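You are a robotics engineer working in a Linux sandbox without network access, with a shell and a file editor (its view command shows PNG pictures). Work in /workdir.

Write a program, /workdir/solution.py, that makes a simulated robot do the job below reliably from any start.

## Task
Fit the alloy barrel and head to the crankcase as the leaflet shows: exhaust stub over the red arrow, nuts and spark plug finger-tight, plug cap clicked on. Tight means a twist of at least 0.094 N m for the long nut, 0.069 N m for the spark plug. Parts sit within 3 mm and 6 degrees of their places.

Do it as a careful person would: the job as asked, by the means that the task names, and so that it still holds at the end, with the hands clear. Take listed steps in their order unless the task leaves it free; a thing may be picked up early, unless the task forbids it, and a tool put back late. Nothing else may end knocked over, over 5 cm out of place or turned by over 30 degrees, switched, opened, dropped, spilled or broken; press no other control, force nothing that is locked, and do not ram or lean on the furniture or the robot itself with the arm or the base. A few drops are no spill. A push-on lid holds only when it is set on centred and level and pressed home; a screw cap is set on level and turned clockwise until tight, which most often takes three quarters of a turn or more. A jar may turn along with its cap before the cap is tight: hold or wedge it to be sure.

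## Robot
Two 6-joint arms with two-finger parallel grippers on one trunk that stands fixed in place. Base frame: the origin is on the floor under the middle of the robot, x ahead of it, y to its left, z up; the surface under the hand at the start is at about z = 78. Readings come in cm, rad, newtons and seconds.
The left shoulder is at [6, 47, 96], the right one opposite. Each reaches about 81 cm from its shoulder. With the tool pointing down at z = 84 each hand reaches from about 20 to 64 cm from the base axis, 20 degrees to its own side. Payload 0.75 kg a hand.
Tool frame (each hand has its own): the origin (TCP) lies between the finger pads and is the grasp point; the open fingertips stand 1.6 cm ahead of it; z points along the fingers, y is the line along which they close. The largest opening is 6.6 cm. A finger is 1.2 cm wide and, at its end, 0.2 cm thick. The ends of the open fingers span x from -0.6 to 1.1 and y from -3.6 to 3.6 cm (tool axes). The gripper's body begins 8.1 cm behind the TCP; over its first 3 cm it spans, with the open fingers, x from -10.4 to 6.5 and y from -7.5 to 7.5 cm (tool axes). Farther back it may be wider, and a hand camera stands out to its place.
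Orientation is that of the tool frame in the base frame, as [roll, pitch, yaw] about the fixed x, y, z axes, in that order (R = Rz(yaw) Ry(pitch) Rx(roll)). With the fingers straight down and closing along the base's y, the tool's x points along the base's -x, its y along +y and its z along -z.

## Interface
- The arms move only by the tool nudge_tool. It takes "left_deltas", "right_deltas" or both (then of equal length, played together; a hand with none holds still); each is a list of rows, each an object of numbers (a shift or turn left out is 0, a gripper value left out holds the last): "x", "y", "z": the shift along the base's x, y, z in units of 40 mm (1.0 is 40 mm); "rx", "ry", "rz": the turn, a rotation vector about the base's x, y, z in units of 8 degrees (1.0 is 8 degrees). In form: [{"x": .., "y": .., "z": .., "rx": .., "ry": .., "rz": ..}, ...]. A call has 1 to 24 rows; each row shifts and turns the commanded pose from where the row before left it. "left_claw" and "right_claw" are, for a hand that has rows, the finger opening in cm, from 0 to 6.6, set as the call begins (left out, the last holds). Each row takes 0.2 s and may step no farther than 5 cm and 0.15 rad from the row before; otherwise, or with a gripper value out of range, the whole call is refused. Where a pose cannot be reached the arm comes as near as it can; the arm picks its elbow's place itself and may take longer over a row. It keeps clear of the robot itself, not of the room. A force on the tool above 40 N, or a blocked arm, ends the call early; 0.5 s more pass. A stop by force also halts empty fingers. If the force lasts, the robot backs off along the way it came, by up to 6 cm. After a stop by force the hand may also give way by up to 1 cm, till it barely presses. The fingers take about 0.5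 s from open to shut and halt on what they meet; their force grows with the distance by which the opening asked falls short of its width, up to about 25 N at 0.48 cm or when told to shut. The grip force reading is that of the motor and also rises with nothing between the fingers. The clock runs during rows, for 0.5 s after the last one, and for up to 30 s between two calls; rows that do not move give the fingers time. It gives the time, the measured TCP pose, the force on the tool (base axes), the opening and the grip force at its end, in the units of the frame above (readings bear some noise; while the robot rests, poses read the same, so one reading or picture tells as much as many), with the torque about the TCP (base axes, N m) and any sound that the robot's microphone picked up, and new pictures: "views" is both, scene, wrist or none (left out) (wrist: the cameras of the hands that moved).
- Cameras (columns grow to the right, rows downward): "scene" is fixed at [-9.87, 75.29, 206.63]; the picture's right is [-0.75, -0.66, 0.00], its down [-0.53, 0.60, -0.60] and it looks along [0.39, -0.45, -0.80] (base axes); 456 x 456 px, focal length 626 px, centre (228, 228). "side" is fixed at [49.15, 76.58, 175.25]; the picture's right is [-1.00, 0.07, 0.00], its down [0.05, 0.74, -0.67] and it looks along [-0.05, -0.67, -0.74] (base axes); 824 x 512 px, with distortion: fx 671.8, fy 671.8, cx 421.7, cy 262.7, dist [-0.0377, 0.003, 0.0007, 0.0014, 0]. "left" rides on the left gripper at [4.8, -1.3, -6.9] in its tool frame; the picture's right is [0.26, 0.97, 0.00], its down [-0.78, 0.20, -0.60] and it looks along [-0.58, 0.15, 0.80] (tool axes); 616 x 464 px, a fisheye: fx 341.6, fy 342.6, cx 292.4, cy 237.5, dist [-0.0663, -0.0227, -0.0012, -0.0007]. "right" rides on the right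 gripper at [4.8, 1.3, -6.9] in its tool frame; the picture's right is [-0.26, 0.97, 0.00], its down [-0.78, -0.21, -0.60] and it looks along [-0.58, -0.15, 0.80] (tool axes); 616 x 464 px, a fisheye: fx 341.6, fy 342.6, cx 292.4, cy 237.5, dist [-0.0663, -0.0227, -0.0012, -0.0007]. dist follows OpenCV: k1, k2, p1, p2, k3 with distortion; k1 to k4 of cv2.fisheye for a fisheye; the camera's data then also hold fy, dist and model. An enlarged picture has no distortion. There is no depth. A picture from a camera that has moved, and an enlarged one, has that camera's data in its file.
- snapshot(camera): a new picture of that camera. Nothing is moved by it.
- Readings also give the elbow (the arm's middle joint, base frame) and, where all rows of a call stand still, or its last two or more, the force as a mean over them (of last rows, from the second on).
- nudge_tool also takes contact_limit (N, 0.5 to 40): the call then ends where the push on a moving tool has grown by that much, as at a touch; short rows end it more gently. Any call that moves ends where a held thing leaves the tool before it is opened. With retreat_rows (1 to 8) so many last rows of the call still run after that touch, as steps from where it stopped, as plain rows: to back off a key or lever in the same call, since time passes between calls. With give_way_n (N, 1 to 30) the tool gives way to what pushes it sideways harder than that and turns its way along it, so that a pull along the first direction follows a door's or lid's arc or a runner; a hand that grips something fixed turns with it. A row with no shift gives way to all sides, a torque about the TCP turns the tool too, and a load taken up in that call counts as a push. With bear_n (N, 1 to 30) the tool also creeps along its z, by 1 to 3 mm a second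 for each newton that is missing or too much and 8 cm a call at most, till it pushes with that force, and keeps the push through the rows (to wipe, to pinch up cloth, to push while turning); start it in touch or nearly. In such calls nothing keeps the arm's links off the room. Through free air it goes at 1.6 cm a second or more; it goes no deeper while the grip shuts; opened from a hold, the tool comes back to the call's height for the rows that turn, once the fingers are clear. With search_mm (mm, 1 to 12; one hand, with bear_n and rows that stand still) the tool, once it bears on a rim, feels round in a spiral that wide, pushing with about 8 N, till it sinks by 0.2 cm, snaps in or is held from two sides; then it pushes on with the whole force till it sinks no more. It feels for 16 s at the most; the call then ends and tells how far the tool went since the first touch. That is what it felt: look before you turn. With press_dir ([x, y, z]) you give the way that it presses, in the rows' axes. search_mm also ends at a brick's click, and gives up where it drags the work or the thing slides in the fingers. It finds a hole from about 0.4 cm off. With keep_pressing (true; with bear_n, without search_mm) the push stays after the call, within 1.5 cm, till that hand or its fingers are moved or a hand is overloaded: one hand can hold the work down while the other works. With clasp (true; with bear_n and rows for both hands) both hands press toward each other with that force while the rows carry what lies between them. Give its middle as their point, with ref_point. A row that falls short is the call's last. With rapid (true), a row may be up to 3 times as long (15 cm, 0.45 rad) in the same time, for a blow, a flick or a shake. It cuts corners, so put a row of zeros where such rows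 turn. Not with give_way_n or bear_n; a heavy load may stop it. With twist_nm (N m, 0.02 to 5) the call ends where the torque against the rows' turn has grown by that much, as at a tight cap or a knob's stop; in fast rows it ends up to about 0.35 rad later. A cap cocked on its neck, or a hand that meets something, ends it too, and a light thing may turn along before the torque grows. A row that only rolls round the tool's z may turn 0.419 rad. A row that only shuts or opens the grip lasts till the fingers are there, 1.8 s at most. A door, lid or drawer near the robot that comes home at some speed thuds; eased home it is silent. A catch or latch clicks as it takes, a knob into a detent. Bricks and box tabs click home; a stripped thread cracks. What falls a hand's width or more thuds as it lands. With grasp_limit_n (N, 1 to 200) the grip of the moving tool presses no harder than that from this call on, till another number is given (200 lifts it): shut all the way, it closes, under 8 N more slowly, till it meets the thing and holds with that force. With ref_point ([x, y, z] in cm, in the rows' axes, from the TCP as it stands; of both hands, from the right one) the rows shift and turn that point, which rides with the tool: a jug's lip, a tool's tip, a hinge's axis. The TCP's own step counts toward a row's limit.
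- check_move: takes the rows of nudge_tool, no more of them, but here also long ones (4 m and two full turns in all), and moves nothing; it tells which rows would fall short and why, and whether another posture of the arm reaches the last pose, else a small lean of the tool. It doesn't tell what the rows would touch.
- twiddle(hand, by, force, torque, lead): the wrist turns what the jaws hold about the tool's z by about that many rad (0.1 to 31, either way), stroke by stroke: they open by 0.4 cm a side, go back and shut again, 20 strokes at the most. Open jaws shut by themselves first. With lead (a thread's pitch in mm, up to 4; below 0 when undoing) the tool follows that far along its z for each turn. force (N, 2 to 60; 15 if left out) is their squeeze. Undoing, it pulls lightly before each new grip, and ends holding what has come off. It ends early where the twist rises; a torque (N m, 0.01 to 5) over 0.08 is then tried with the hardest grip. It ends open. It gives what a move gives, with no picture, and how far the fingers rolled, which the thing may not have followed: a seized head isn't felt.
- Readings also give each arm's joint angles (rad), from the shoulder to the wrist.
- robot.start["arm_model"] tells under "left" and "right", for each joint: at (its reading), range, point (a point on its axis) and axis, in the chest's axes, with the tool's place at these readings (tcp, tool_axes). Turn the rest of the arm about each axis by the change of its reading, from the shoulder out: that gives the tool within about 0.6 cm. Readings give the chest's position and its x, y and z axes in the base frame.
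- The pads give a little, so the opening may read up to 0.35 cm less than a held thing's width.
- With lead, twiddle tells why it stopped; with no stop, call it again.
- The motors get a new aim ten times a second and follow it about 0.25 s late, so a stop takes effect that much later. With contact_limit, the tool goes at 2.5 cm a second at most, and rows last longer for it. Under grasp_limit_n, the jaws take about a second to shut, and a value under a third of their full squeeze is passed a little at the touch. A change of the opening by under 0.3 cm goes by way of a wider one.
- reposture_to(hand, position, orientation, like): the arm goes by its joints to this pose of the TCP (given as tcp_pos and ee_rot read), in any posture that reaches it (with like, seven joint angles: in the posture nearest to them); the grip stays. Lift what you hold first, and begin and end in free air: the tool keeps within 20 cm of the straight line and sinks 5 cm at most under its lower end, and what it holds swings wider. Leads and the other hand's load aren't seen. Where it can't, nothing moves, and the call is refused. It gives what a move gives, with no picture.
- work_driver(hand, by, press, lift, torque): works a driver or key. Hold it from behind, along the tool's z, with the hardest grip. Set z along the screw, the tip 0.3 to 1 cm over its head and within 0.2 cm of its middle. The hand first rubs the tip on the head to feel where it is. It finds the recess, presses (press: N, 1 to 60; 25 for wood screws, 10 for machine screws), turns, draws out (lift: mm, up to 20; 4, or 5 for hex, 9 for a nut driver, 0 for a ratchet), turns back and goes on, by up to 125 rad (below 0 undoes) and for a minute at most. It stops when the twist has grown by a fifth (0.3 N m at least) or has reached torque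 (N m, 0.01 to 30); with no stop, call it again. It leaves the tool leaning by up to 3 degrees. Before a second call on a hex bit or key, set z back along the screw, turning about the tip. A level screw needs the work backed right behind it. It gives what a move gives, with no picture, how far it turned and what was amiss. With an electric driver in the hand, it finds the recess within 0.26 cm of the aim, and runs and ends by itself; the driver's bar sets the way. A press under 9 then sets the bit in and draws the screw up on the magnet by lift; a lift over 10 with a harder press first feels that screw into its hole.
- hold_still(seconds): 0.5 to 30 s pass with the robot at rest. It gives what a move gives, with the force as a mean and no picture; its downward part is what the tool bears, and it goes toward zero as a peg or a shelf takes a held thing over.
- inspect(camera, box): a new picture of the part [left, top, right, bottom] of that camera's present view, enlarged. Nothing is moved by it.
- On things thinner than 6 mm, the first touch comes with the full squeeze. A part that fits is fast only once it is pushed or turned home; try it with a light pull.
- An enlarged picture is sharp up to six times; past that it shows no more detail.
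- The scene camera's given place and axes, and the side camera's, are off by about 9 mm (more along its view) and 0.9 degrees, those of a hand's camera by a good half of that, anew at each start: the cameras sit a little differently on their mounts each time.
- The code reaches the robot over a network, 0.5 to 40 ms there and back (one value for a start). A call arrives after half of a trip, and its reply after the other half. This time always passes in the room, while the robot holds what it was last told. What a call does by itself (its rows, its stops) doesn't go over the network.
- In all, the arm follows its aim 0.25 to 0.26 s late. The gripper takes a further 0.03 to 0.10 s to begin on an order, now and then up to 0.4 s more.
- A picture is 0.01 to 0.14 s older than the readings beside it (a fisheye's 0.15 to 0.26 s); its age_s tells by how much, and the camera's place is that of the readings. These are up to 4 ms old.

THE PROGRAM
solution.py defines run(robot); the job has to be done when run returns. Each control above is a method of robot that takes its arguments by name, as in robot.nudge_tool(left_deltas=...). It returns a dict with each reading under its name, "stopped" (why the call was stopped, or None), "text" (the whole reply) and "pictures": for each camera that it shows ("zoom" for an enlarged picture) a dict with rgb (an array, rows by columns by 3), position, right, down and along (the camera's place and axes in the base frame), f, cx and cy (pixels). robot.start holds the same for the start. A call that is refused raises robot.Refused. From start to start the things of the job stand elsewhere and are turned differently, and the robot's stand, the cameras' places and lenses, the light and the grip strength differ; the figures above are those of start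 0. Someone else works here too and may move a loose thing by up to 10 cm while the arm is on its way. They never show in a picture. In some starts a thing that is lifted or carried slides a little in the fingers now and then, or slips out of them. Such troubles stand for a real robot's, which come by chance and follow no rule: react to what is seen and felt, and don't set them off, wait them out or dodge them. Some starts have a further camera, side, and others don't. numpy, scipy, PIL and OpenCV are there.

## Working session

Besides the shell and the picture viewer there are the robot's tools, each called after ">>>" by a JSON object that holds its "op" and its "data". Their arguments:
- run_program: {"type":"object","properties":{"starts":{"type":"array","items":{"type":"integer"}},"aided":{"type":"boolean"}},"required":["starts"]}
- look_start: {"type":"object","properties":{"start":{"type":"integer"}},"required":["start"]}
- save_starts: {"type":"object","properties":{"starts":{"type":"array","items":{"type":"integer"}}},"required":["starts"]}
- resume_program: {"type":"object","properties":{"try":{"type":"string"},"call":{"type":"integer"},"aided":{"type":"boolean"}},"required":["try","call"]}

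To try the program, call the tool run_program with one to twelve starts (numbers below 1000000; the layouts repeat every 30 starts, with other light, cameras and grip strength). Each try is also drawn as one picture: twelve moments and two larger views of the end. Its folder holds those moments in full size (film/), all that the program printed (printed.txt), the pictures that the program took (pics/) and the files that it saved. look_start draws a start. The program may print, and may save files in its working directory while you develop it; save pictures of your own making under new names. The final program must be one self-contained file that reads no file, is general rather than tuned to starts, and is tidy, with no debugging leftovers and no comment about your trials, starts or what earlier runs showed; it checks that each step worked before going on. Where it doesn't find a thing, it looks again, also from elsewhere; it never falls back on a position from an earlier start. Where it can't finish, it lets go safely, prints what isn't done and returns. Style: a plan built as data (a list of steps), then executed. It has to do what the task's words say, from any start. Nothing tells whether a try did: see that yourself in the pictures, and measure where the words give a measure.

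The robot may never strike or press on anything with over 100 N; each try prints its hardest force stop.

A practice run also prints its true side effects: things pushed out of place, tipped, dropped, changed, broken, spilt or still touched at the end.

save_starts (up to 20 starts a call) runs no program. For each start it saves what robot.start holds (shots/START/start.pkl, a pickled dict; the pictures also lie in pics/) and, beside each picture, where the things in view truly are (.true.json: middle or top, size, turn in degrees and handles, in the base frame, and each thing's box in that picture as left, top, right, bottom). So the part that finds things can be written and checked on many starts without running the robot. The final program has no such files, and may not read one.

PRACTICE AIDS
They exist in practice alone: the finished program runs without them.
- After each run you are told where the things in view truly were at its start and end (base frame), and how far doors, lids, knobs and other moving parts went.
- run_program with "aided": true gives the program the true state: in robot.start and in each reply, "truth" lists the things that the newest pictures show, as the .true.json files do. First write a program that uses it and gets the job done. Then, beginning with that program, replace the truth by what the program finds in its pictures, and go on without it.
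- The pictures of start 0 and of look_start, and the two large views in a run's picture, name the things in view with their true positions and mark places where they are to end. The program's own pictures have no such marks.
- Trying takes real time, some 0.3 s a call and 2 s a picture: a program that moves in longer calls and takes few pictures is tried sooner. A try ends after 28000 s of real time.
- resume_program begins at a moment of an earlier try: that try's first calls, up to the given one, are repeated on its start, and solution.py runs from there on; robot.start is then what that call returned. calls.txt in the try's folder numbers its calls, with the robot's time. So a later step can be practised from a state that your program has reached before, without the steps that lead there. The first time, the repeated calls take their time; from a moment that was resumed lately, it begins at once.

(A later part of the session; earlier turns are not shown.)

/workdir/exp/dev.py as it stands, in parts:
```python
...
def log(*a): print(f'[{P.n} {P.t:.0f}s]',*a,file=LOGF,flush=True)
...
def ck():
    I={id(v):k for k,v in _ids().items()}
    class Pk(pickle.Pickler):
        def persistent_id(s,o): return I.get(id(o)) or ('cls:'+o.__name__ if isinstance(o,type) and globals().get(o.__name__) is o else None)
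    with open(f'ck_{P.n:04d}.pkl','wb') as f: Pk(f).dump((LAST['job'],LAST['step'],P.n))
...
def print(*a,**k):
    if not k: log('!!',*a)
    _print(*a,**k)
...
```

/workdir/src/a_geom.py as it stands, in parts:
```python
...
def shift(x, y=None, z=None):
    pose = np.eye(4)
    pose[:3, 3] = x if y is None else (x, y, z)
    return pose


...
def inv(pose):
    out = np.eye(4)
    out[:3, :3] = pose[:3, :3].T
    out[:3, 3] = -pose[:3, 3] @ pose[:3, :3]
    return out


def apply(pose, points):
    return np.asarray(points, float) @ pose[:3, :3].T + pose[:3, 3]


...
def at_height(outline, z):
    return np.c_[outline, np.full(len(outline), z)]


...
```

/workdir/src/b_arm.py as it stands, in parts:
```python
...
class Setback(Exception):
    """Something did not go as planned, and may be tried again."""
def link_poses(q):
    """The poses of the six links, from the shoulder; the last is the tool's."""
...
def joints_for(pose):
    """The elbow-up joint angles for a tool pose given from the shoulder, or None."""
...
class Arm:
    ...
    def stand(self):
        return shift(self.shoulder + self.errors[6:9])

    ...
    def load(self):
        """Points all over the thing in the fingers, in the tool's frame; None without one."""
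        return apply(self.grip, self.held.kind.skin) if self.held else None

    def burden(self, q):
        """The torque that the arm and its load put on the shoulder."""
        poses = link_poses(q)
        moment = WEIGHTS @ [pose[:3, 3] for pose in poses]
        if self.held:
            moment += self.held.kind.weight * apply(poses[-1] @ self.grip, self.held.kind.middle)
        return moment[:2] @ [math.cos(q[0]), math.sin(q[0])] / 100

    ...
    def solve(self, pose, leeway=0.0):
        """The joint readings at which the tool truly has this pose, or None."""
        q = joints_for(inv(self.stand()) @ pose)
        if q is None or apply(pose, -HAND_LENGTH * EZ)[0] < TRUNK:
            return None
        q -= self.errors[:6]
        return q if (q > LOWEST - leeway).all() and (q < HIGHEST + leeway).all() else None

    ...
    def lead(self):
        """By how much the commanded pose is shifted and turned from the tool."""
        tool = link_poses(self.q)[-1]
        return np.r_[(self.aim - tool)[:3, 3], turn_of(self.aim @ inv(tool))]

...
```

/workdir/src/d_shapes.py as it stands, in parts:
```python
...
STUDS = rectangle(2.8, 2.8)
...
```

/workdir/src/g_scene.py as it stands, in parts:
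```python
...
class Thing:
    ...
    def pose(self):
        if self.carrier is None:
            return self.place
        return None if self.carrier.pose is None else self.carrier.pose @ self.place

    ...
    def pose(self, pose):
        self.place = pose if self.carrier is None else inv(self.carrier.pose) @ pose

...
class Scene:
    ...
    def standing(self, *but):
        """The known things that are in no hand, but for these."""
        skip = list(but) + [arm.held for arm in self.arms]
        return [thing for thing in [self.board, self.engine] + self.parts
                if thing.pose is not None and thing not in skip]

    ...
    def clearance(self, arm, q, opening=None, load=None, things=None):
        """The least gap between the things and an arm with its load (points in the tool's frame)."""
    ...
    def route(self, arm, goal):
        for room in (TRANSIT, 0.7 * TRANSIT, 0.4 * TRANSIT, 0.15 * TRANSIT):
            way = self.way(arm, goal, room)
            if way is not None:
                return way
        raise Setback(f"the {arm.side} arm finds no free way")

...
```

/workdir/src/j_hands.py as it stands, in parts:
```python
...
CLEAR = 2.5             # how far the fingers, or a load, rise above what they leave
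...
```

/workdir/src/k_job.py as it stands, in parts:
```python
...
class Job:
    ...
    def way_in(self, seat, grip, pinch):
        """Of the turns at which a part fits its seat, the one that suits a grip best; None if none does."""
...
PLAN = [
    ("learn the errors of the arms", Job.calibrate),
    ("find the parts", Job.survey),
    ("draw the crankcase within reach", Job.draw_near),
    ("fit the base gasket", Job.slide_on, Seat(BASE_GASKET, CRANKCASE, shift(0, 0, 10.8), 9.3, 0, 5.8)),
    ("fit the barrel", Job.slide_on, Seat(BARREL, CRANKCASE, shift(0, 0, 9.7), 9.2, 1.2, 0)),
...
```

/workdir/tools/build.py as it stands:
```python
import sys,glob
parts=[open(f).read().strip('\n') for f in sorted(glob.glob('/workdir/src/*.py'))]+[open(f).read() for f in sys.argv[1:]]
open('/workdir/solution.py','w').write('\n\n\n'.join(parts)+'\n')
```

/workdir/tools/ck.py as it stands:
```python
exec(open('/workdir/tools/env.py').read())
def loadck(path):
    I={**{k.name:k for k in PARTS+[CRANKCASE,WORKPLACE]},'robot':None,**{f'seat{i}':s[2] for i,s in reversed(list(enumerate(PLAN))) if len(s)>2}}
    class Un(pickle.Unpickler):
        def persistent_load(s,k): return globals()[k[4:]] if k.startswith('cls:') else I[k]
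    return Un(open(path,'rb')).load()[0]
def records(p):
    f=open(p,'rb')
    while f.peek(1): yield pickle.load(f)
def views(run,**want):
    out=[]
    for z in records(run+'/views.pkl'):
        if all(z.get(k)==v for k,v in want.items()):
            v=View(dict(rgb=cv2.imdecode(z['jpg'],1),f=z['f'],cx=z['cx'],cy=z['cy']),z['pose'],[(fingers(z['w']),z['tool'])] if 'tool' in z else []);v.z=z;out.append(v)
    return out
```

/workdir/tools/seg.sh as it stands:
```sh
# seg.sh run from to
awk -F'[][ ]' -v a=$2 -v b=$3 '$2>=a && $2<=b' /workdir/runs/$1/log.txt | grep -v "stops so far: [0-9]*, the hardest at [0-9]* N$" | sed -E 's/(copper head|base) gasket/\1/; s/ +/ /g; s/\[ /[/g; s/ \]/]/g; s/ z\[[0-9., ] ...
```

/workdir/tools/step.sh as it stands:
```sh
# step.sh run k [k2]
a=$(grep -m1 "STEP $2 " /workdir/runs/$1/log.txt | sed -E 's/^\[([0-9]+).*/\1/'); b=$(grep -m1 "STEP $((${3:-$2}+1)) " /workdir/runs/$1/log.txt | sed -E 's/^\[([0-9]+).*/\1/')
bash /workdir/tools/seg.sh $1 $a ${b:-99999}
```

```bash
cd /workdir && cat > tools/rolls.sh <<'EOF'
grep -E 'STEP|roll|!!' /workdir/runs/$1/log.txt | sed -E 's/^\[[0-9]+ [0-9]+s\] +//; s/roll //; s/ lag /L/; s/Mz /M/; s/w /w/; s/tip /t/; s/!! Setback.*/!!/; s/ cpu.*//' | tr '\n' '|' | sed 's/STEP/\nSTEP/g' | grep "${2:-tighten}"
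EOF
bash tools/rolls.sh 041_start400 | cut -c1-1500;echo; bash tools/rolls.sh 041_start412 | cut -c1-700; grep -B6 -A3 'arm was blocked\|cannot reach' runs/041_start400/log.txt | cut -c1-330
```

```text
STEP 11 tighten a long nut|-1.11>-1.05 L0 M0.01 w2.43 t21.04|-1.05>0.83 L19 M-0.02 w1.2 t21.5|-1.05>-0.98 L20 M0.13 w1.31 t21.39|
STEP 12 tighten a long nut|-1.04>1.06 L2 M0.04 w1.42 t21.04|-1.05>1.05 L16 M0.09 w1.39 t21.48|-1.06>1.05 L7 M-0.01 w1.27 t21.43|-1.05>-0.92 L7 M-0.13 w1.2 t21.36|-0.92>-0.87 L13 M0.02 w1.2 t21.36|
STEP 13 tighten a long nut|-1.05>0.84 L20 M-0.03 w1.23 t21.44|-1.04>-1.00 L20 M0.11 w1.29 t21.37|
STEP 14 tighten a long nut|-1.14>-1.05 L5 M0.02 w2.43 t21.21|-1.05>1.06 L6 M0.05 w1.39 t21.11|-1.06>0.40 L11 M-0.12 w1.25 t21.3|0.40>0.45 L18 M-0.06 w1.25 t21.3|
STEP 15 tighten a long nut|-1.10>-1.06 L35 M0.01 w2.44 t21.19|-1.05>1.03 L62 M0.29 w1.27 t21.28|-1.06>1.05 L55 M0.22 w1.28 t21.14|-1.06>1.04 L62 M0.26 w1.27 t21.16|-1.05>1.03 L69 M0.31 w1.27 t21.22|-1.06>1.03 L70 M0.28 w1.27 t21.19|!!|-1.10>-1.05 L32 M-0.01 w2.33 t21.25|-1.06>1.04 L63 M0.31 w1.28 t21.3|-1.05>1.03 L68 M0.29 w1.25 t21.21|-1.05>1.05 L62 M0.27 w1.22 t21.68|-1.06>1.03 L72 M0.24 w1.25 t21.23|-1.06>1.04 L56 M0.29 w1.27 t21.29|!!|-1.10>-1.06 L36 M0.0 w2.44 t21.11|-1.06>1.04 L65 M0.24 w1.24 t21.35|-1.06>1.03 L65 M0.27 w1.25 t21.27|-1.06>1.04 L57 M0.27 w1.25 t21.4|-1.04>1.04 L58 M0.26 w1.2 t21.43|-1.06>1.04 L63 M0.25 w1.22 t21.23|!!|-1.12>-1.05 L30 M0.01 w2.46 t21.09|-1.04>1.04 L57 M0.22 w1.25 t21.47|-1.05>1.03 L56 M0.21 w1.22 t21.14|-1.04>1.04 L57 M0.18 w1.22 t21.27|-1.04>1.04 L50 M0.17 w1.21 t21.36|-1.05>1.04 L50 M0.17 w1.23 t21.18|!!|-1.11>-1.06 L31 M-0.01 w2.44 t21.23|-1.06>-0.98 L19 M0.25 w1.27 t21.29|!!|

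STEP 11 tighten a long nut|-1.04>0.05 L9 M-0.02 w1.38 t21.2|0.05>0.11 L11 M-0.04 w1.37 t21.2|
STEP 12 tighten a long nut|-1.19>-1.05 L13 M-0.02 w2.37 t21.32|-1.05>-0.03 L14 M-0.02 w1.38 t21.32|-0.03>0.45 L17 M-0.01 w1.24 t21.3|
STEP 13 tighten a long nut|-1.17>-1.06 L19 M0.0 w2.42 t21.08|-1.05>0.36 L19 M0.02 w1.18 t21.13|0.36>0.42 L23 M0.04 w1.18 t21.13|
STEP 14 tighten a long nut|-1.06>-1.06 L20 M0.01 w2.4 t21.3|-1.06>0.15 L24 M0.07 w1.38 t21.31|0.15>0.83 L26 M0.06 w1.23 t21.32|-1.05>-1.04 L21 M0.18 w1.26 t21.15|
STEP 15 tighten a long nut|-1.04>-0.26 L-2 M-0.05 w1.22 t21.47|-0.26>-0.24 L3 M-0.12 w1.21 t21.47|
STEP 16 tighten a long nut|-1.19>-1.05 L16 M0.01 w2.41 t21.19|-1.05>-0.25 L17 M-0.06 w1.2 t21.28|-0.25>-0.21 L20 M0.0 w1.21 t21.28|
STEP 17 tighten a long nut|-1.16>-1.05 L32 M-0.01 w2.38 t21.12|-1.04>-0.42 L29 M-0.01 w1.19 t21.08|-0.42>-0.38 L30 M0.02 w1.19 t21.07|
STEP 18 tighten a long nut|-1.06>-1.05 L25 M0.03 w2.43 t21.26|-1.05>-0.90 L27 M0.22 w1.3 t21.26|!!|-1.06>-1.05 L13 M-0.01 w2.38 t21.23|-1.04>-1.00 L13 M0.03 w1.21 t21.23|-1.00>-0.99 L15 M0.07 w1.22 t21.23|
STEP 20 tighten the spark plug|-1.11>-1.06 L28 M0.0 w2.56 t20.57|-1.06>-0.87 L29 M0.2 w1.6 t20.58|-0.87>-0.84 L28 M0.14 w1.63 t20.58|
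[61 85s]    refit r crankcase m0.97 n632  d [ 0.43 -0.57 -3.08] [-0.9  1.1 -1.6] [ 55.36 -12.01  87.72] y-90.1 t4.2 | true [54.0, -11.0, 89.2] y-90.0 t0 z[79.2, 99.3] 
[65 96s]    refit r crankcase m0.92 n651  d [-0.45  0.28  0.03] [-0.1 -0.6  1. ] [52.99 -9.3  89.18] y-88.9 t0.6 | true [54.0, -11.0, 89.2] y-90.0 t0 z[79.2, 99.3] 
[69 106s]    refit r crankcase m0.90 n626  d [ 0.19 -0.1  -0.01] [-0.2 -0.4 -0.2] [52.94 -9.99 89.15] y-89.4 t0.6 | true [54.0, -11.0, 89.2] y-90.0 t0 z[79.2, 99.3] 
[72 111s]    refit r crankcase m0.93 n655  d [0.2  0.18 0.02] [ 0.2 -0.6  0.1] [53.   -9.53 89.18] y-89.0 t0.8 | true [54.0, -11.0, 89.2] y-90.0 t0 z[79.2, 99.3] 
[76 119s]    refit r crankcase m0.91 n612  d [0.21 0.25 0.28] [ 0.2 -0.  -0.2] [53.09 -9.49 89.44] y-89.3 t0.2 | true [54.0, -11.0, 89.2] y-90.0 t0 z[79.2, 99.3] 
[81 132s]    refit r base gasket m0.99 n205  d [-3.72  0.33 -0.31] [-0.2 -0.1 -0.3] [39.4   7.6  79.71] y7.0 t0.3 | true [41.2, 6.5, 80.1] y-84.0 t0 z[80.0, 80.1] 
[83 143s]   nudge_tool {} stops so far: 1|stopped in row 21 (right hand): the arm was blocked; the commanded pose is now the measured one
[83 143s] !! Setback in 'learn the errors of the arms': the right arm was stopped in row 21 (right hand): the arm was blocked; the commanded pose is now the measured one
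[83 143s]  RECOVER
[84 144s]   nudge_tool {} stops so far: 1
[85 145s]   nudge_tool {} stops so far: 1
--
[714 979s]   nudge_tool {} stops so far: 1
[715 979s]    grip r long nut m0.93 n66  d [-0.12  0.04  0.08] [ 0.9 -0.1 -1.5] [ 65.08 -10.2   83.67] y12.2 t2.2 | true [64.7, -10.3, 83.8] y99.0 t2 z[82.2, 85.3] w1.32
[716 984s]   nudge_tool {} right hand out of reach, approached as far as the arm can: row 18 (row 18: the arm is stretched; short by 0.4 cm and 0.052 rad)|stops so far: 1
[717 986s]   nudge_tool {} right hand out of reach, approached as far as the arm can: row 9 (row 9: the arm is stretched; short by 0.8 cm and 0.052 rad)|stops so far: 1
[718 987s]   nudge_tool {} stops so far: 1
[719 987s]    grip r long nut m0.93 n64  d [ 0.04  0.03 -0.11] [-2.3  0.4  3. ] [ 56.86 -27.22  95.85] y-122.6 t30.1 | true [56.4, -27.6, 95.7] y-35.0 t30 z[93.9, 97.4] w1.32
[719 987s] !! Setback in 'run a long nut down': the right arm cannot reach far enough
[719 987s]  RECOVER
[720 988s]   nudge_tool {} stops so far: 1
[721 989s]   nudge_tool {} stops so far: 1
```

```bash
cd /workdir && for r in runs/041_start*; do echo $r $(grep 'roll -2' $r/log.txt | grep '>2.6' | head -28 | sed -E 's/.*Mz ([-0-9.]+) w ([0-9.]+).*/\1/' | sort -g | sed -n '1p;14p;$p'); done; W=150 bash tools/seg.sh 041_start400 83 100 | grep -v 'so far: 1$'; ls runs/041_start400/film | head -20; W=175 bash tools/step.sh 041_start416 9 10 | grep -v 'settle\|sink\|roll' | head -40
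```

```text
runs/041_start393 -0.01 0.01 0.07
runs/041_start400 -0.01 0.02 0.06
runs/041_start403
runs/041_start404 -0.03 0.02 0.06
runs/041_start405 -0.02 0.04 0.09
runs/041_start407 -0.04 0.02 0.07
runs/041_start409 -0.04 0.01 0.06
runs/041_start411
runs/041_start412 -0.03 0.01 0.05
runs/041_start414
runs/041_start416 -0.01 0.04 0.07
runs/041_start418 -0.01 0.03 0.05
[83 143s] nudge_tool {} stops so far: 1|stopped in row 21 (right hand): the arm was blocked; the commanded pose is now the measured one
[83 143s] !! Setback in 'learn the errors of the arms': the right arm was stopped in row 21 (right hand): the arm was blocked; the commanded pose is n
[83 143s] RECOVER
[92 156s] sweep l [45.76 11.31 79.2] []
[98 160s] fingers left True [-0.89 0.11 0.08] [0. 0.56 -0.27]
00_0s.png
01_49s.png
02_101s.png
03_168s.png
04_273s.png
05_420s.png
06_650s.png
07_804s.png
08_992s.png
09_1221s.png
10_1504s.png
11_1768s.png
[844 1148s] refit r long nut m0.87 n133 d [0.09 -0.14 -0.13] [-0.1 -0.3 -7.9] [48.73 -25.04 99.53] y57.8 t0.4 | true [48.1, -25.4, 99.7] y-154.0 t0 
[844 1148s] STEP 9 run a long nut down cpu 77
[844 1148s] PICK right long nut [36. -3.65 80.7] y24.6 t0.0 lean 0 use 2 cost 0.0
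[848 1157s] refit r long nut m0.81 n143 d [-0.31 -0.05 -0.17] [0.2 -0.1 1.1] [35.68 -3.71 80.53] y25.8 t0.2 | true [35.2, -4.1, 80.7] y114.0 t0 
[865 1172s] grip r long nut m0.86 n109 d [-0.06 -0.06 0.03] [-0. -0.6 1.1] [35.8 -3.52 84.3] y24.7 t0.5 | true [35.3, -3.9, 84.5] y114.0 t0 w1.23
[865 1172s] INSERT long nut
[868 1176s] grip r long nut m0.82 n103 d [-0. -0. -0.01] [0.1 -0. -0.1] [43.83 -22.5 103.85] y35.8 t1.0 | true [43.2, -22.9, 104.0] y125.0 t1 w1.23
[869 1176s] refit r crankcase m0.68 n491 d [0.05 -0.05 0.07] [-0.1 -0.1 0.1] [47.31 -21.23 89.19] y65.8 t0.2 | true [46.7, -21.7, 89.2] y66.0 t0 
[870 1176s] refit r crankcase m0.95 n230 d [0.01 -0.03 -0.] [0.1 0.1 0.1] [47.33 -21.26 89.19] y65.9 t0.1 | true [46.7, -21.7, 89.2] y66.0 t0 
[950 1296s] refit r long nut m0.93 n142 d [0.06 -0.01 -0.14] [0.2 -0.3 -3.4] [43.67 -22.69 99.58] y62.5 t0.4 | true [43.1, -23.1, 99.7] y-148.0 t0 
[950 1296s] STEP 10 run a long nut down cpu 80
[950 1296s] PICK right long nut [32.9 5.86 79.5] y32.2 t0.0 lean 8 use 1 cost 0.2
[955 1307s] refit r long nut m0.97 n170 d [-0.24 0.09 -0.07] [0.7 -0.2 -3.1] [32.65 5.95 79.43] y29.1 t0.8 | true [32.3, 5.6, 79.5] y-62.0 t0 
[968 1320s] grip r long nut m0.93 n117 d [-0.02 -0.05 0.09] [0.6 -1. 0.3] [32.79 6.34 83.5] y28.8 t1.6 | true [32.4, 5.9, 83.7] y-61.0 t1 w1.22
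[972 1330s] grip r long nut m0.92 n117 d [0.02 0.01 0.03] [-0.2 0.3 -0.3] [43.08 -35.37 83.86] y-44.1 t0.8 | true [42.4, -35.8, 84.0] y-134.0 t1 w1.22
[978 1336s] RELEASE long nut [43.95 -36.24 79.37] y-45.3 t0.4 w 1.22 F [-0.2 -0.8 9.4]
[982 1341s] refit r long nut m0.84 n147 d [0.22 -0.22 -0.1] [-0. -0.5 -0.3] [43.9 -36.22 79.39] y-45.3 t0.5 | true [43.2, -36.6, 79.5] y-135.0 t0 
[982 1341s] PICK right long nut [43.9 -36.22 79.5] y-45.3 t0.0 lean 0 use 2 cost 0.0
[985 1348s] refit r long nut m0.89 n157 d [-0.03 -0.03 -0.07] [-0.4 0.3 0.3] [43.88 -36.25 79.43] y-45.0 t0.5 | true [43.2, -36.6, 79.5] y-135.0 t0 
[1001 1362s] grip r long nut m0.97 n118 d [-0.01 0.04 0.07] [0.3 -0.7 0.2] [43.97 -36.28 83.23] y-45.2 t0.9 | true [43.3, -36.6, 83.3] y-135.0 t0 w1.2
[1004 1368s] grip r long nut m0.83 n102 d [-0.06 -0. 0.05] [-0. 0.1 -0.2] [43.59 -35.96 82.78] y75.0 t2.6 | true [42.9, -36.3, 82.9] y-15.0 t3 w1.2
[1009 1375s] RELEASE long nut [43.95 -35.99 79.33] y74.9 t0.5 w 1.2 F [2.1 1.5 8.7]
[1013 1380s] refit r long nut m0.82 n144 d [0.22 0.04 -0.1] [-0.1 -0.3 -0.1] [43.91 -35.97 79.39] y74.9 t0.4 | true [43.2, -36.4, 79.5] y-16.0 t0 
[1013 1380s] PICK right long nut [43.91 -35.97 79.5] y74.9 t0.0 lean 0 use 2 cost 0.0
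[1016 1386s] refit r long nut m0.91 n160 d [-0.02 -0.01 -0.08] [-0.4 0.3 0.1] [43.89 -35.98 79.42] y74.9 t0.5 | true [43.2, -36.4, 79.5] y-16.0 t0 
[1027 1398s] grip r long nut m0.94 n118 d [-0.02 0.04 0.07] [0.2 -0.6 0.4] [43.83 -36. 83.2] y74.6 t1.0 | true [43.2, -36.4, 83.3] y-16.0 t0 w1.21
[1030 1404s] grip r long nut m0.80 n103 d [-0.12 -0.01 0.08] [-0.2 0.5 -1.] [43.75 -36. 82.63] y-164.1 t3.2 | true [43.0, -36.4, 82.8] y105.0 t3 w1.21
[1033 1408s] RELEASE long nut [43.59 -36.02 79.37] y-165.0 t0.3 w 1.21 F [0.6 1.3 2.4]
[1037 1411s] refit r long nut m0.84 n147 d [-0.16 -0.01 -0.09] [-0.1 -0.3 0.2] [43.53 -36.02 79.4] y-164.8 t0.3 | true [42.8, -36.4, 79.5] y104.0 t0 
[1037 1411s] PICK right long nut [43.53 -36.02 79.5] y-164.8 t0.0 lean 0 use 2 cost 0.0
[1040 1418s] refit r long nut m0.97 n169 d [0. -0.01 -0.08] [-0.4 0.3 -0.9] [43.53 -36.03 79.42] y-165.8 t0.5 | true [42.8, -36.4, 79.5] y104.0 t0 
[1050 1428s] grip r long nut m0.92 n117 d [-0.01 -0. 0.01] [0.3 -0.6 0.2] [43.51 -36.07 83.09] y-165.9 t0.7 | true [42.8, -36.4, 83.2] y104.0 t0 w1.18
[1053 1434s] grip r long nut m0.79 n100 d [-0.08 -0.01 0.08] [-0.2 0.6 -1.] [43.57 -35.97 82.52] y-44.2 t2.9 | true [42.8, -36.4, 82.7] y-135.0 t3 w1.18
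[1057 1439s] RELEASE long nut [43.75 -36.03 79.31] y-45.1 t0.1 w 1.18 F [1. 0.7 2.1]
[1061 1442s] refit r long nut m0.83 n146 d [-0.02 -0.01 -0.04] [0.1 -0.6 0.9] [43.67 -36.02 79.45] y-44.1 t0.6 | true [43.0, -36.4, 79.5] y-136.0 t0 
[1061 1442s] PICK right long nut [43.67 -36.02 79.5] y-44.1 t0.0 lean 0 use 2 cost 0.0
[1064 1449s] refit r long nut m0.96 n168 d [0.01 -0.03 -0.08] [-0.4 0.3 -1.8] [43.68 -36.04 79.42] y-45.9 t0.5 | true [43.0, -36.4, 79.5] y-136.0 t0 
[1073 1458s] grip r long nut m0.90 n117 d [0.02 0. 0.06] [-0. -0.6 0.1] [43.57 -36.09 83.1] y-46.0 t0.8 | true [42.9, -36.4, 83.2] y-136.0 t0 w1.21
[1076 1464s] grip r long nut m0.78 n103 d [-0.08 -0.01 0.12] [-0.4 0.7 -2.9] [43.63 -35.88 82.47] y77.8 t3.1 | true [42.9, -36.3, 82.7] y-15.0 t3 w1.21
[1079 1468s] RELEASE long nut [43.6 -36.05 79.29] y75.0 t0.4 w 1.21 F [0.5 0.5 2.4]
```

```bash
cd /workdir && W=175 bash tools/step.sh 041_start418 5 | grep -v 'so far: [0-9]*$' | head -44
```

```text
[408 590s] refit r alloy barrel m0.69 n254 d [0.04 0.04 0.02] [0.1 0.2 0.] [48.43 -30.2 92.91] y-56.0 t0.6 | true [48.4, -30.4, 92.9] y-56.0 t0 
[408 590s] STEP 5 fit the head gasket cpu 58
[408 590s] PICK right copper head [54.59 0.65 80.06] y-8.4 t0.0 lean 20 use 2 cost 0.1
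[411 600s] nudge_tool {} stops so far: 1, the hardest at 40 N|stopped in row 7 (right hand): the force on the tool passed its limit at 40 N (the readings are from after the st
[411 600s] !! Setback in 'fit the head gasket': the right arm was stopped in row 7 (right hand): the force on the tool passed its limit at 40 N (the readings are from after th
[411 600s] RECOVER
[417 610s] refit r crankcase m0.90 n681 d [-0.01 0.06 -0.03] [-0.2 -0.3 -0.] [48.35 -30.17 89.12] y-56.1 t0.1 | true [49.0, -29.9, 89.2] y-56.0 t0 
[417 610s] PICK right copper head [54.59 0.65 80.06] y-8.4 t0.0 lean 20 use 2 cost 0.1
[420 615s] refit r copper head m0.98 n162 d [0.05 0.18 -0.12] [0. 0.3 0.1] [54.64 0.83 79.93] y-8.4 t0.3 | true [55.0, 0.9, 80.0] y-98.0 t0 
[424 618s] settle True 3 [-0.03 -0.03 0.28] [0.1 0.1 0.3]
[429 624s] sink left -0.18 moved [0.04 -0.03 -1.68] [0.4 -0.1 -0.3] F [6.8 6.9 7.8]
[433 628s] grip r copper head m0.95 n133 d [-0.28 0.13 -0.01] [-2.7 0.9 2.4] [54.48 1.01 83.53] y-10.3 t1.7 | true [54.7, 1.0, 83.6] y-100.0 t2 w2.34
[433 628s] INSERT copper head
[434 632s] nudge_tool {} stops so far: 2, the hardest at 40 N|stopped in row 21 (right hand): the force on the tool passed its limit at 40 N (the readings are from after the s
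[434 632s] !! Setback in 'fit the head gasket': the right arm was stopped in row 21 (right hand): the force on the tool passed its limit at 40 N (the readings are from after t
[434 632s] RECOVER
[435 633s] nudge_tool {} stops so far: 3, the hardest at 40 N|stopped in row 1 (right hand): the force on the tool passed its limit at 40 N (the readings are from after the st
[435 633s] !! Setback in 'fit the head gasket': the right arm was stopped in row 1 (right hand): the force on the tool passed its limit at 40 N (the readings are from after th
[435 633s] RECOVER
[440 641s] refit r crankcase m0.79 n286 d [0.02 0.01 -0.02] [-0. -0. 0.] [48.37 -30.16 89.14] y-56.1 t0.0 | true [49.0, -29.9, 89.2] y-56.0 t0 
[440 641s] INSERT copper head
[443 646s] grip r copper head m0.88 n124 d [0.02 0.01 0.12] [2.8 -0.1 0.1] [48.43 -30.2 101.52] y124.1 t1.8 | true [48.9, -30.0, 101.6] y34.0 t2 w2.35
[444 646s] refit r crankcase m0.89 n68 d [0.09 -0.08 -0.17] [-0.3 0.4 0.] [48.46 -30.24 88.99] y-56.0 t0.5 | true [49.0, -29.9, 89.2] y-56.0 t0 
[445 646s] refit r crankcase m-0.30 n0 BAD d [0. 0. 0.] [0. 0. 0.] [48.46 -30.24 88.99] y-56.0 t0.5 | true [49.0, -29.9, 89.2] y-56.0 t0 
[449 650s] settle True 3 [-0.01 -0.04 0.] [0.2 -0.2 0.]
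[452 653s] sink left -0.01 moved [-0. -0.04 -1.4] [0. -0. 0.] F [13.5 4.3 2.2]
[453 654s] sink left 0.03 moved [-0.04 -0.02 -0.57] [-0. -0. -0.] F [12.7 3.9 2.2]
[453 654s] RELEASE copper head [48.5 -30.28 97.61] y124.0 t0.2 w 2.35 F [12.7 3.9 2.2]
[457 658s] refit r copper head m0.90 n116 d [-0.03 -0.07 0.13] [-0.1 -0.3 -0.] [48.49 -30.26 96.91] y-56.0 t0.4 | true [49.0, -30.0, 97.0] y34.0 t0 
[457 658s] STEP 6 fit the head cpu 61
[457 658s] PICK right cylinder head [48.26 -55.2 79.47] y75.2 t0.0 lean 0 use 2 cost 0.0
```

```bash
cd /workdir && export OMP_NUM_THREADS=1 OPENBLAS_NUM_THREADS=1; python3 tools/build.py; grep -n -A26 'def hand_balls' src/d_shapes.py; cat > exp/q8.py <<'EOF'
exec(open('/workdir/tools/ck.py').read())
R='/workdir/runs/041_start418/'
def show(sc,a,q,tag=''):
    links=[a.stand()@p for p in link_poses(q+a.errors[:6])]
    print(tag,q.round(2),'elbow',links[2][:3,3].round(1),'wrist',links[3][:3,3].round(1),'tcp',links[-1][:3,3].round(1),'b%.1f'%a.burden(q),[(t.kind.name,round(c,1)) for t in sc.standing() for c in [sc.clearance(a,q,load=a.load(),things=[t])] if c<3.9])
for n in (411,434,435):
    j=loadck(R+f'ck_{n:04d}.pkl');show(j.scene,j.right,j.right.q,n)
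j=loadck(R+'ck_0433.pkl');a=j.right;sc=j.scene;seat=PLAN[5][2]
way=j.way_in(seat,a.grip,a.pinch);g=a.solve(sc.engine.pose@seat.pose@shift(0,0,seat.entry+CLEAR)@way@inv(a.grip),.05)
show(sc,a,a.q,'start')
for q in sc.route(a,g): show(sc,a,q,'way')
print(apply(sc.engine.pose,at_height(STUDS,20.1)))
j=loadck('/workdir/runs/041_start400/ck_0083.pkl');show(j.scene,j.right,j.right.q,'400');show(j.scene,j.left,j.left.q,'400');print(j.right.reply['text'][:900])
EOF
python3 exp/q8.py; grep -A12 'RELEASE crankcase' runs/041_start416/log.txt | tail -13 | head -8| cut -c1-150; grep -B4 'engine is not where' runs/041_start416/log.txt | cut -c1-190
```

```text
33:def hand_balls(opening, outward):
34-    """Balls (middle, radius) that cover the hand, its body with some room to spare."""
35-    balls = [[x, y, -10, 2.5] for x in (-1.6, 1.6) for y in np.linspace(-6, 6, 7)]
36-    balls += [[5.4, -1.4 * outward, -7.8, 2.2], [-8.2, 0, -13, 4.1], [-4.5, 0, -13, 2.6]]
37-    balls += [[0, 0, z, 4.0] for z in (-13.5, -17, -20)]
38-    for depth in (0, 0.5, 1, 1.6, 2.3, 3.1, 4, 5, 6, 7, 8.3):
39-        a, b, c, d = finger_corners(opening, depth)
40-        count = int(norm(a - c) / 0.9) + 2
41-        for x, y, z in np.r_[np.linspace(a, c, count), np.linspace(b, d, count)]:
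42-            balls += [[x, y, z, 0.04 * depth], [x, -y, z, 0.04 * depth]]
43-    return np.array(balls)
44-
45-
46-def plate(half, corner, z0, z1, bore=None):
47-    """A square plate with round corners and a hole for each stud."""
48-    shape = Shape(0.3).loop(rectangle(half, half, corner), z1)
49-    for stud in STUDS:
50-        shape.circle(0.39, z1, stud)
51-    if bore:
52-        shape.circle(bore, z1)
53-    return shape.prism(rectangle(half, half, corner, steps=3), z0, z1)
54-
55-
56-def gasket_shape(half, corner, bore):
57-    shape, rim, hole = Shape(0.3), rectangle(half, half, corner, steps=3), ring(bore, 16, start=np.pi / 16)
58-    shape.edges = plate(half, corner, 0, 0.1, bore).edges
59-    for k in range(16):
411 [0.8  1.1  0.27 0.1  1.32 2.7 ] elbow [ 27.3 -26.1 104.2] wrist [ 48.1  -5.3 109.9] tcp [51.8  1.6 91.6] b13.5 []
434 [0.58 0.94 0.34 0.08 1.89 1.39] elbow [ 29.9 -32.1 108.9] wrist [ 54.2 -16.8 117.5] tcp [ 51.9 -16.1  97.7] b12.4 []
435 [0.58 0.96 0.35 0.08 1.92 1.39] elbow [ 30.1 -31.9 108.2] wrist [ 54.6 -16.3 115.8] tcp [ 51.1 -16.4  96.1] b12.5 []
start [0.8  1.14 0.43 0.13 1.2  2.66] elbow [ 27.5 -25.9 103.1] wrist [ 48.8  -4.8 103. ] tcp [51.2  1.7 84.3] b13.6 [('board', np.float64(2.7))]
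way [0.8  1.07 0.43 0.13 1.27 2.66] elbow [ 27.1 -26.3 105.1] wrist [ 48.3  -5.2 107.2] tcp [50.7  1.2 88.4] b13.4 []
way [ 0.5   0.66  0.63 -0.01  1.91  0.8 ] elbow [ 27.  -36.2 115.9] wrist [ 52.7 -22.7 123.8] tcp [ 50.5 -23.6 104. ] b11.1 [('crankcase', np.float64(3.3))]
way [ 0.35  0.65  0.74 -0.08  2.04 -0.13] elbow [ 28.2 -39.5 116.2] wrist [ 56.1 -29.8 121.5] tcp [ 50.1 -32.9 102.7] b10.9 [('crankcase', np.float64(2.1))]
[[ 52.24 -30.93  99.3 ]
 [ 49.11 -26.28  99.3 ]
 [ 44.46 -29.41  99.3 ]
 [ 47.59 -34.06  99.3 ]]
400 [0.82 0.76 0.04 0.05 2.21 1.82] elbow [ 24.  -29.3 113.3] wrist [ 38.9 -14.1 134.5] tcp [ 39.2 -11.4 114.8] b10.7 []
400 [-0.5  -0.33  1.66 -0.05  1.76  0.03] elbow [  2.   49.2 126.1] wrist [ 27.2  34.5 133.4] tcp [ 28.9  33.6 113.5] b3.7 []
t: 142.6
left_tcp_pos: [28.22, 33.74, 113.43]
left_ee_rot: [-3.098, 0.053, 2.602]
left_wrist_force: [0.2, 0.4, 0.9]
left_wrist_torque: [0.06, 0.0, 0.03]
left_gripper_width: 6.02
left_grip_force: 0.1
left_joint angles: [0.503, -0.337, 0.0, 1.669, 0.045, 1.759, -0.03]
left_elbow: [1.8, 49.12, 126.26]
right_tcp_pos: [39.14, -10.62, 114.7]
right_ee_rot: [3.018, -0.065, 2.171]
right_wrist_force: [-3.9, -3.5, -6.1]
right_wrist_torque: [-0.08, 0.15, 0.06]
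right_gripper_width: 5.97
right_grip_force: 0.1
right_joint angles: [0.817, 0.763, 0.0, 0.037, 0.045, 2.206, 1.82]
right_elbow: [23.07, -28.58, 113.54]
right joints allow a turn about the tool's z of: [1.222, -0.698]
chest position: [0.01, 0.01, 95.99]
chest axes: [[1.0, 0.0, 0.0], [0.0, 1.0, 0.0], [0.0, 0.0, 1.0]]
stops so far: 1
stopped in row 21 (right hand): the arm was blocked; the commanded pose is now the measured one
[373 511s]  RELEASE crankcase [ 45.14 -20.07  89.28] y73.8 t0.9 w 0.53 F [ 0.5  0.4 -1.2]
[377 516s]    refit r crankcase m0.89 n414  d [ 0.33 -0.49 -0.23] [ 0.2 -0.1 -7.5] [ 45.89 -21.66  89.1 ] y49.0 t0.2 | true [45.3, -22.1, 89.2] y49.0 
[388 534s]    refit r crankcase m0.93 n647  d [-0.03 -0.16 -0.16] [-0.1  0.1  0.1] [ 45.86 -21.83  89.  ] y49.1 t0.1 | true [45.3, -22.1, 89.2] y49.0 
[392 542s]    refit r crankcase m0.97 n650  d [0.06 0.02 0.02] [-0.  -0.1 -0.1] [ 45.93 -21.81  89.18] y48.9 t0.1 | true [45.3, -22.1, 89.2] y49.0 t0 
[395 549s]    refit r crankcase m0.96 n643  d [-0.04  0.07  0.03] [0. 0. 0.] [ 45.86 -21.73  89.18] y49.0 t0.0 | true [45.3, -22.1, 89.2] y49.0 t0 z[7
[398 552s]    refit r crankcase m0.85 n573  d [-0.    0.03 -0.03] [-0.  0.  0.] [ 45.85 -21.72  89.13] y49.0 t0.1 | true [45.3, -22.1, 89.2] y49.0 t0 
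[401 556s]    refit r crankcase m0.93 n666  d [-0.05 -0.03  0.04] [ 0.1 -0.1  0.1] [ 45.81 -21.77  89.2 ] y49.1 t0.1 | true [45.3, -22.1, 89.2] y49.0 
[401 556s] STEP 3 fit the base gasket cpu 55
[765 1025s]    grip r long nut m0.91 n116  d [-0.04 -0.06  0.05] [ 0.6 -0.9  0.4] [37.87 -9.83 84.16] y2.1 t0.8 | true [37.4, -10.2, 84.3] y-148.0 t0 z[82.8, 85.8] w1.21
[765 1025s]  INSERT long nut
[769 1032s]    grip r long nut m0.82 n112  d [ 0.41  0.17 -0.8 ] [ 2.2 -5.9 -1.3] [ 46.02 -25.07 104.56] y-99.3 t6.3 | true [45.8, -25.5, 103.9] y109.0 t2 z[102.3, 105.4] w1.21
[770 1032s]    refit r crankcase m0.25 n192 BAD d [ 0.05 -0.14  0.35] [-0.5  0.1 -1.2] [ 45.92 -21.75  89.5 ] y47.8 t0.4 | true [46.7, -21.6, 89.2] y65.0 t0 z[79.2, 99.3] 
[770 1032s] !! Setback in 'run a long nut down': the engine is not where it was
```

```bash
cd /workdir && export OMP_NUM_THREADS=1 OPENBLAS_NUM_THREADS=1; cat > exp/q8.py <<'EOF'
exec(open('/workdir/tools/ck.py').read())
import glob
for r in (400,407,418):
  print(r)
  for f in sorted(glob.glob(f'/workdir/runs/041_start{r}/ck_*.pkl'))[:36:2]:
    j=loadck(f);out=[]
    for a in j.scene.arms:
        q=joints_for(a.aim);out+=[str(a.q[1:3].round(1)),str(None if q is None else ((q-a.q)*1000).round().astype(int)),str(a.lead()[:3].round(1)),'|']
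    print(f[-8:-4],*out)
EOF
python3 exp/q8.py | sed -E 's/ +/ /g'; W=170 bash tools/seg.sh 041_start416 672 765 | grep -v 'settle True [012]' | tail -32
```

```text
400
0000 [0. 1.6] [0 0 0 0 0 0] [0. 0. 0.] | [0.4 1.1] [0 0 0 0 0 0] [0. 0. 0.] |
0130 [-0.3 1.7] [ 17 -23 48 -34 -47 19] [ 0. -0.2 -0.7] | [-0.5 1.9] [-21 -17 11 19 -16 -12] [-0.3 -0.1 -0. ] |
0214 [0.2 1.9] [ 32 2 -1 -52 -41 63] [1. 0.2 0. ] | [-0.3 1.6] [-23 -20 27 21 -13 -16] [-0.5 0. -0.3] |
0277 [0.2 1.5] [ 14 -21 21 -37 -68 33] [0.5 0.3 0.8] | [-0.3 1.6] [-23 -20 27 21 -13 -16] [-0.5 0. -0.3] |
0354 [-0.1 1.6] [ -5 11 4 29 -8 -18] [ 0.2 0.4 -0.4] | [-0.3 1.6] [-23 -20 27 21 -13 -16] [-0.5 0. -0.3] |
0386 [0.1 1.7] [ 24 -2 7 -66 -52 65] [0.7 0.4 0.3] | [-0.3 1.6] [-23 -20 27 21 -13 -16] [-0.5 0. -0.3] |
0434 [0.3 1.4] [ 17 -22 25 -34 -60 24] [0.4 0.4 0.3] | [-0.3 1.6] [-23 -20 27 21 -13 -16] [-0.5 0. -0.3] |
0470 [0.6 1.5] [ 21 -16 8 -48 -54 53] [1. 0.3 0.6] | [-0.3 1.6] [-23 -20 27 21 -13 -16] [-0.5 0. -0.3] |
0504 [0.7 1.1] [ 25 -27 -3 -45 -35 45] [ 1.2 -0. 1.6] | [-0.3 1.6] [-23 -20 27 21 -13 -16] [-0.5 0. -0.3] |
0547 [-0. 2.2] [-26 22 -5 49 -59 -47] [ 1. 0.6 -0.5] | [-0.3 1.6] [-23 -20 27 21 -13 -16] [-0.5 0. -0.3] |
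0625 [0.7 1.2] [ 8 -16 3 -37 -55 26] [0.9 0.9 0.9] | [-0.3 1.6] [-23 -20 27 21 -13 -16] [-0.5 0. -0.3] |
0719 [1. 0.3] [ 0 -1 2 -1 0 0] [-0. -0. -0.] | [-0.3 1.6] [-23 -20 27 21 -13 -16] [-0.5 0. -0.3] |
0750 [0.7 1.2] [ -7 20 -60 20 32 -15] [0.9 0.2 0.6] | [-0.3 1.6] [-20 -11 20 19 -11 -15] [-0.3 -0. -0.3] |
0851 [-0.3 1.6] [-16 9 31 17 -22 -20] [ 0.2 -0. -1.2] | [0.8 1.1] [ -9 -19 -36 -7 29 8] [-0.1 -0.8 2.3] |
0948 [0.2 1.3] [ -2 -24 75 5 -105 3] [ 0.4 0.2 -1.2] | [-0.3 1.6] [-20 -21 27 17 -9 -10] [-0.6 0.1 -0.2] |
1012 [0.2 1.4] [ 2 -1 -9 -2 8 20] [-0. 0. 0.3] | [-0.3 1.6] [-20 -21 27 17 -9 -10] [-0.6 0.1 -0.2] |
1065 [0.2 1.3] [ 0 4 -9 0 9 29] [ 0. -0. 0.1] | [-0.3 1.6] [-20 -21 27 17 -9 -10] [-0.6 0.1 -0.2] |
1162 [0.4 1. ] [ -4 10 -34 15 26 29] [0. 0.2 0.5] | [-0.3 1.6] [-21 -15 24 18 -16 -16] [-0.4 -0.1 -0.3] |
407
0000 [0.1 1.4] [0 0 0 0 0 0] [0. 0. 0.] | [0.4 1.1] [0 0 0 0 0 0] [0. 0. 0.] |
0157 [-0.3 1.7] [ 4 -15 26 -14 -8 4] [-0.3 -0.4 -0.4] | [0. 1.3] [-5 1 7 12 -9 2] [ 0.1 -0. -0.3] |
0212 [0.6 1.4] [ 4 -17 -19 -16 4 11] [ 0.6 -0.4 1.3] | [-0.3 1.6] [ -2 -19 38 19 -27 -2] [-0.1 0.4 -0.6] |
0270 [0.2 1.5] [ 6 -22 -7 -25 -2 22] [ 0.1 -0.1 1.3] | [-0.3 1.6] [ -2 -19 38 19 -27 -2] [-0.1 0.4 -0.6] |
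0337 [1. 0.7] [ 5 -42 11 -20 -15 15] [0.2 0.4 2.4] | [-0.3 1.6] [ -2 -19 38 19 -27 -2] [-0.1 0.4 -0.6] |
0376 [0.1 1.6] [ 0 -32 0 -16 -11 9] [ 0. -0.3 1.2] | [-0.3 1.6] [ -2 -19 38 19 -27 -2] [-0.1 0.4 -0.6] |
0462 [-0.3 1.6] [ 0 -27 37 -9 -15 -4] [-0.5 -0.4 -0.4] | [1. 0.8] [ 5 -20 -26 -12 6 6] [ 0.5 -0.6 1.9] |
0493 [0.4 1.2] [ 3 -26 14 -11 -11 5] [-0.2 -0.2 0.8] | [-0.3 1.6] [-16 -16 28 17 -12 -9] [-0.4 0.1 -0.4] |
0523 [0.4 1.1] [ 4 -15 25 -15 -21 8] [-0.1 -0.2 -0. ] | [-0.3 1.6] [-16 -16 28 17 -12 -9] [-0.4 0.1 -0.4] |
0603 [0.5 0.9] [-10 -28 49 17 -41 3] [-0. -0.2 -0.1] | [-0.3 1.6] [-16 -16 28 17 -12 -9] [-0.4 0.1 -0.4] |
0678 [0.2 1.3] [-16 -20 18 15 -27 0] [ 0.2 -0.3 0.3] | [-0.3 1.6] [-16 -16 28 17 -12 -9] [-0.4 0.1 -0.4] |
0722 [0.8 1.1] [ -3 -24 -17 -5 5 13] [0.6 0.3 1.8] | [-0.2 1.5] [ -5 -17 32 21 -21 1] [-0.1 0.4 -0.5] |
0820 [-0.3 1.6] [ -4 -16 27 -10 -18 8] [-0.1 -0.4 -0.4] | [1. 0.9] [ -4 -48 22 2 -39 20] [ 0.5 -0.4 2.2] |
0914 [0.3 1.2] [-13 -3 3 12 -20 1] [ 0.4 -0.1 0. ] | [-0.3 1.6] [ -8 -21 36 26 -17 -13] [-0.3 0.5 -0.5] |
0952 [0.2 1.3] [ -2 -13 -8 0 7 2] [-0. -0.1 0.8] | [-0.3 1.6] [ -8 -21 36 26 -17 -13] [-0.3 0.5 -0.5] |
1003 [0.3 1.2] [-1 -8 -6 2 -2 18] [0.1 0. 0.5] | [-0.3 1.6] [ -8 -21 36 26 -17 -13] [-0.3 0.5 -0.5] |
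1040 [0.2 1.3] [ 4 1 -11 -6 5 10] [0.1 0.1 0.3] | [-0.3 1.6] [ -8 -21 36 26 -17 -13] [-0.3 0.5 -0.5] |
1076 [0.3 1.3] [ 3 4 -11 -5 6 29] [0.1 0.1 0.2] | [-0.3 1.6] [ -8 -21 36 26 -17 -13] [-0.3 0.5 -0.5] |
418
0000 [-0.1 1.6] [0 0 0 0 0 0] [0. 0. 0.] | [0.6 0.8] [0 0 0 0 0 0] [0. 0. 0.] |
0139 [-0.3 1.7] [ 7 -13 14 -4 -9 -1] [-0.3 -0. -0.1] | [0.1 1.4] [-12 -1 10 20 -28 -5] [ 0.2 -0.3 -0.2] |
0194 [0.4 1.7] [ 1 -19 -15 -4 7 5] [ 0.6 -0.1 1.2] | [-0.3 1.6] [ -8 -15 32 21 -21 -13] [-0.1 0.3 -0.5] |
0245 [0.9 0.9] [ -1 -25 -22 9 12 -3] [0.6 0.1 2. ] | [-0.3 1.6] [ -8 -15 32 21 -21 -13] [-0.1 0.3 -0.5] |
0328 [-0.3 1.5] [ 12 -41 54 -16 -51 10] [-0.5 -0. -0.1] | [-0.3 1.6] [ -8 -15 32 21 -21 -13] [-0.1 0.3 -0.5] |
0360 [0.3 1.4] [ 7 -21 -6 -11 -2 11] [0. 0.1 1.1] | [-0.3 1.6] [ -8 -15 32 21 -21 -13] [-0.1 0.3 -0.5] |
0408 [0.3 1.3] [ 9 -22 -5 -4 -1 2] [-0.2 0.3 1.2] | [-0.3 1.6] [ -8 -15 32 21 -21 -13] [-0.1 0.3 -0.5] |
0417 [0.4 1. ] [ 8 -38 51 -11 -36 19] [-0.3 -0.3 0.3] | [-0.3 1.7] [-14 -5 25 23 -25 -11] [ 0.1 0. -0.6] |
0434 [0.9 0.3] [0 0 0 0 0 0] [0. 0. 0.] | [-0.3 1.7] [-14 -5 25 23 -25 -11] [ 0.1 0. -0.6] |
0440 [-0.1 1.7] [ 9 3 18 -7 13 30] [-0.4 -0.4 -0.7] | [-0.3 1.7] [-14 -5 25 23 -25 -11] [ 0.1 0. -0.6] |
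0471 [0.4 1.7] [ 15 -17 7 -63 -33 59] [ 0.5 -0.5 0.6] | [-0.3 1.7] [-14 -5 25 23 -25 -11] [ 0.1 0. -0.6] |
0515 [0.2 2. ] [-24 19 -15 50 2 -51] [ 0.4 -0.1 -0.3] | [-0.3 1.7] [-14 -5 25 23 -25 -11] [ 0.1 0. -0.6] |
0618 [0.5 1.5] [ 23 -5 -9 -52 -2 55] [0.1 0.4 0.5] | [-0.3 1.7] [-14 -5 25 23 -25 -11] [ 0.1 0. -0.6] |
0706 [0.7 1.2] [ 19 -38 39 -55 -54 55] [0.3 0.1 1. ] | [-0.3 1.7] [-14 -5 25 23 -25 -11] [ 0.1 0. -0.6] |
0824 [0.5 1.2] [ 16 -36 85 -31 -101 6] [-0.1 0.1 -0.9] | [-0.3 1.6] [-24 -15 29 29 -21 -17] [-0.2 0. -0.5] |
0877 [0.5 1.1] [ 30 -24 86 -71 -81 80] [-0.5 0.1 -0.9] | [-0.3 1.6] [-16 -15 36 27 -26 -15] [-0.2 0.2 -0.7] |
0886 [-0.3 1.9] [ 36 -23 57 -63 -77 64] [-0. -0.1 -1.1] | [-0.3 1.7] [-15 -9 27 23 -27 -13] [ 0.1 0. -0.5] |
0896 [-0.4 1.9] [ 49 -37 75 -80 -70 85] [-0.5 -0.2 -1.2] | [-0.3 1.7] [-14 -6 26 23 -27 -13] [ 0.1 0. -0.6] |
[674 879s] settle True 8 [0.02 -0.02 -0.02] [-0.2 -0.1 -0.1]
[676 881s] sink left -0.04 moved [-0.01 -0.01 -1.01] [0.2 -0.2 -0.] F [9.3 6.7 4.6]
[676 881s] sink left -0.04 moved [0. 0. 0.] [0. 0. 0.] F [9.3 6.7 4.6]
[683 893s] roll -2.60>2.61 lag 21 Mz 0.0 w 1.22 tip 21.16
[687 896s] settle True 3 [0.05 -0.08 -0.02] [0.1 -0. 0.1]
[692 903s] settle False 4 [-0.15 -0.03 -0.16] [-0.4 0.4 0.1]
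[694 908s] roll -2.61>2.62 lag 11 Mz 0.03 w 1.23 tip 21.22
[701 917s] settle False 4 [0.01 -0.05 0.06] [-0. -0.2 -0.3]
[703 922s] roll -2.60>2.62 lag 6 Mz 0.0 w 1.24 tip 21.56
[714 937s] roll -2.62>-1.19 lag 4 Mz 0.0 w 1.24 tip 21.36
[716 949s] roll -1.19>2.59 lag 17 Mz 0.09 w 1.2 tip 21.31
[717 951s] nudge_tool {'right_claw': 2.4} right hand out of reach, approached as far as the arm can: row 1 (row 1: the arm can't take that pose from this posture; short b
[724 959s] settle False 4 [0.04 -0.02 0.06] [-0. -0.3 0.1]
[726 966s] roll -2.61>2.60 lag 5 Mz 0.02 w 1.22 tip 21.33
[733 980s] roll -2.62>2.61 lag 4 Mz 0.07 w 1.17 tip 21.27
[740 989s] settle True 3 [-0.05 -0.05 0.11] [0.5 -0.4 0.1]
[742 994s] roll -2.61>2.61 lag 6 Mz 0.04 w 1.21 tip 21.2
[746 999s] refit r long nut m0.84 n129 d [0.25 0.16 -0.06] [0.4 -0.6 15.8] [45.85 -17.52 99.65] y64.8 t0.8 | true [45.3, -17.9, 99.7] y35.0 t0 
[746 999s] STEP 8 run a long nut down cpu 70
[746 999s] PICK right long nut [38.25 -9.75 80.7] y2.1 t0.0 lean 0 use 2 cost 0.0
[751 1012s] refit r long nut m0.91 n160 d [-0.31 -0.05 -0.11] [0.1 -0.1 0.2] [37.94 -9.8 80.59] y2.4 t0.1 | true [37.5, -10.2, 80.7] y-148.0 t0 
[757 1018s] sink left -0.14 moved [-0.03 -0.04 -2.04] [0.1 -0.1 0.1] F [1.3 0.6 2.1]
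[761 1021s] settle True 4 [0.07 0.04 -0.04] [-0.3 -0.3 0.2]
[765 1025s] grip r long nut m0.91 n116 d [-0.04 -0.06 0.05] [0.6 -0.9 0.4] [37.87 -9.83 84.16] y2.1 t0.8 | true [37.4, -10.2, 84.3] y-148.0 t0 w1.21
[765 1025s] INSERT long nut
```

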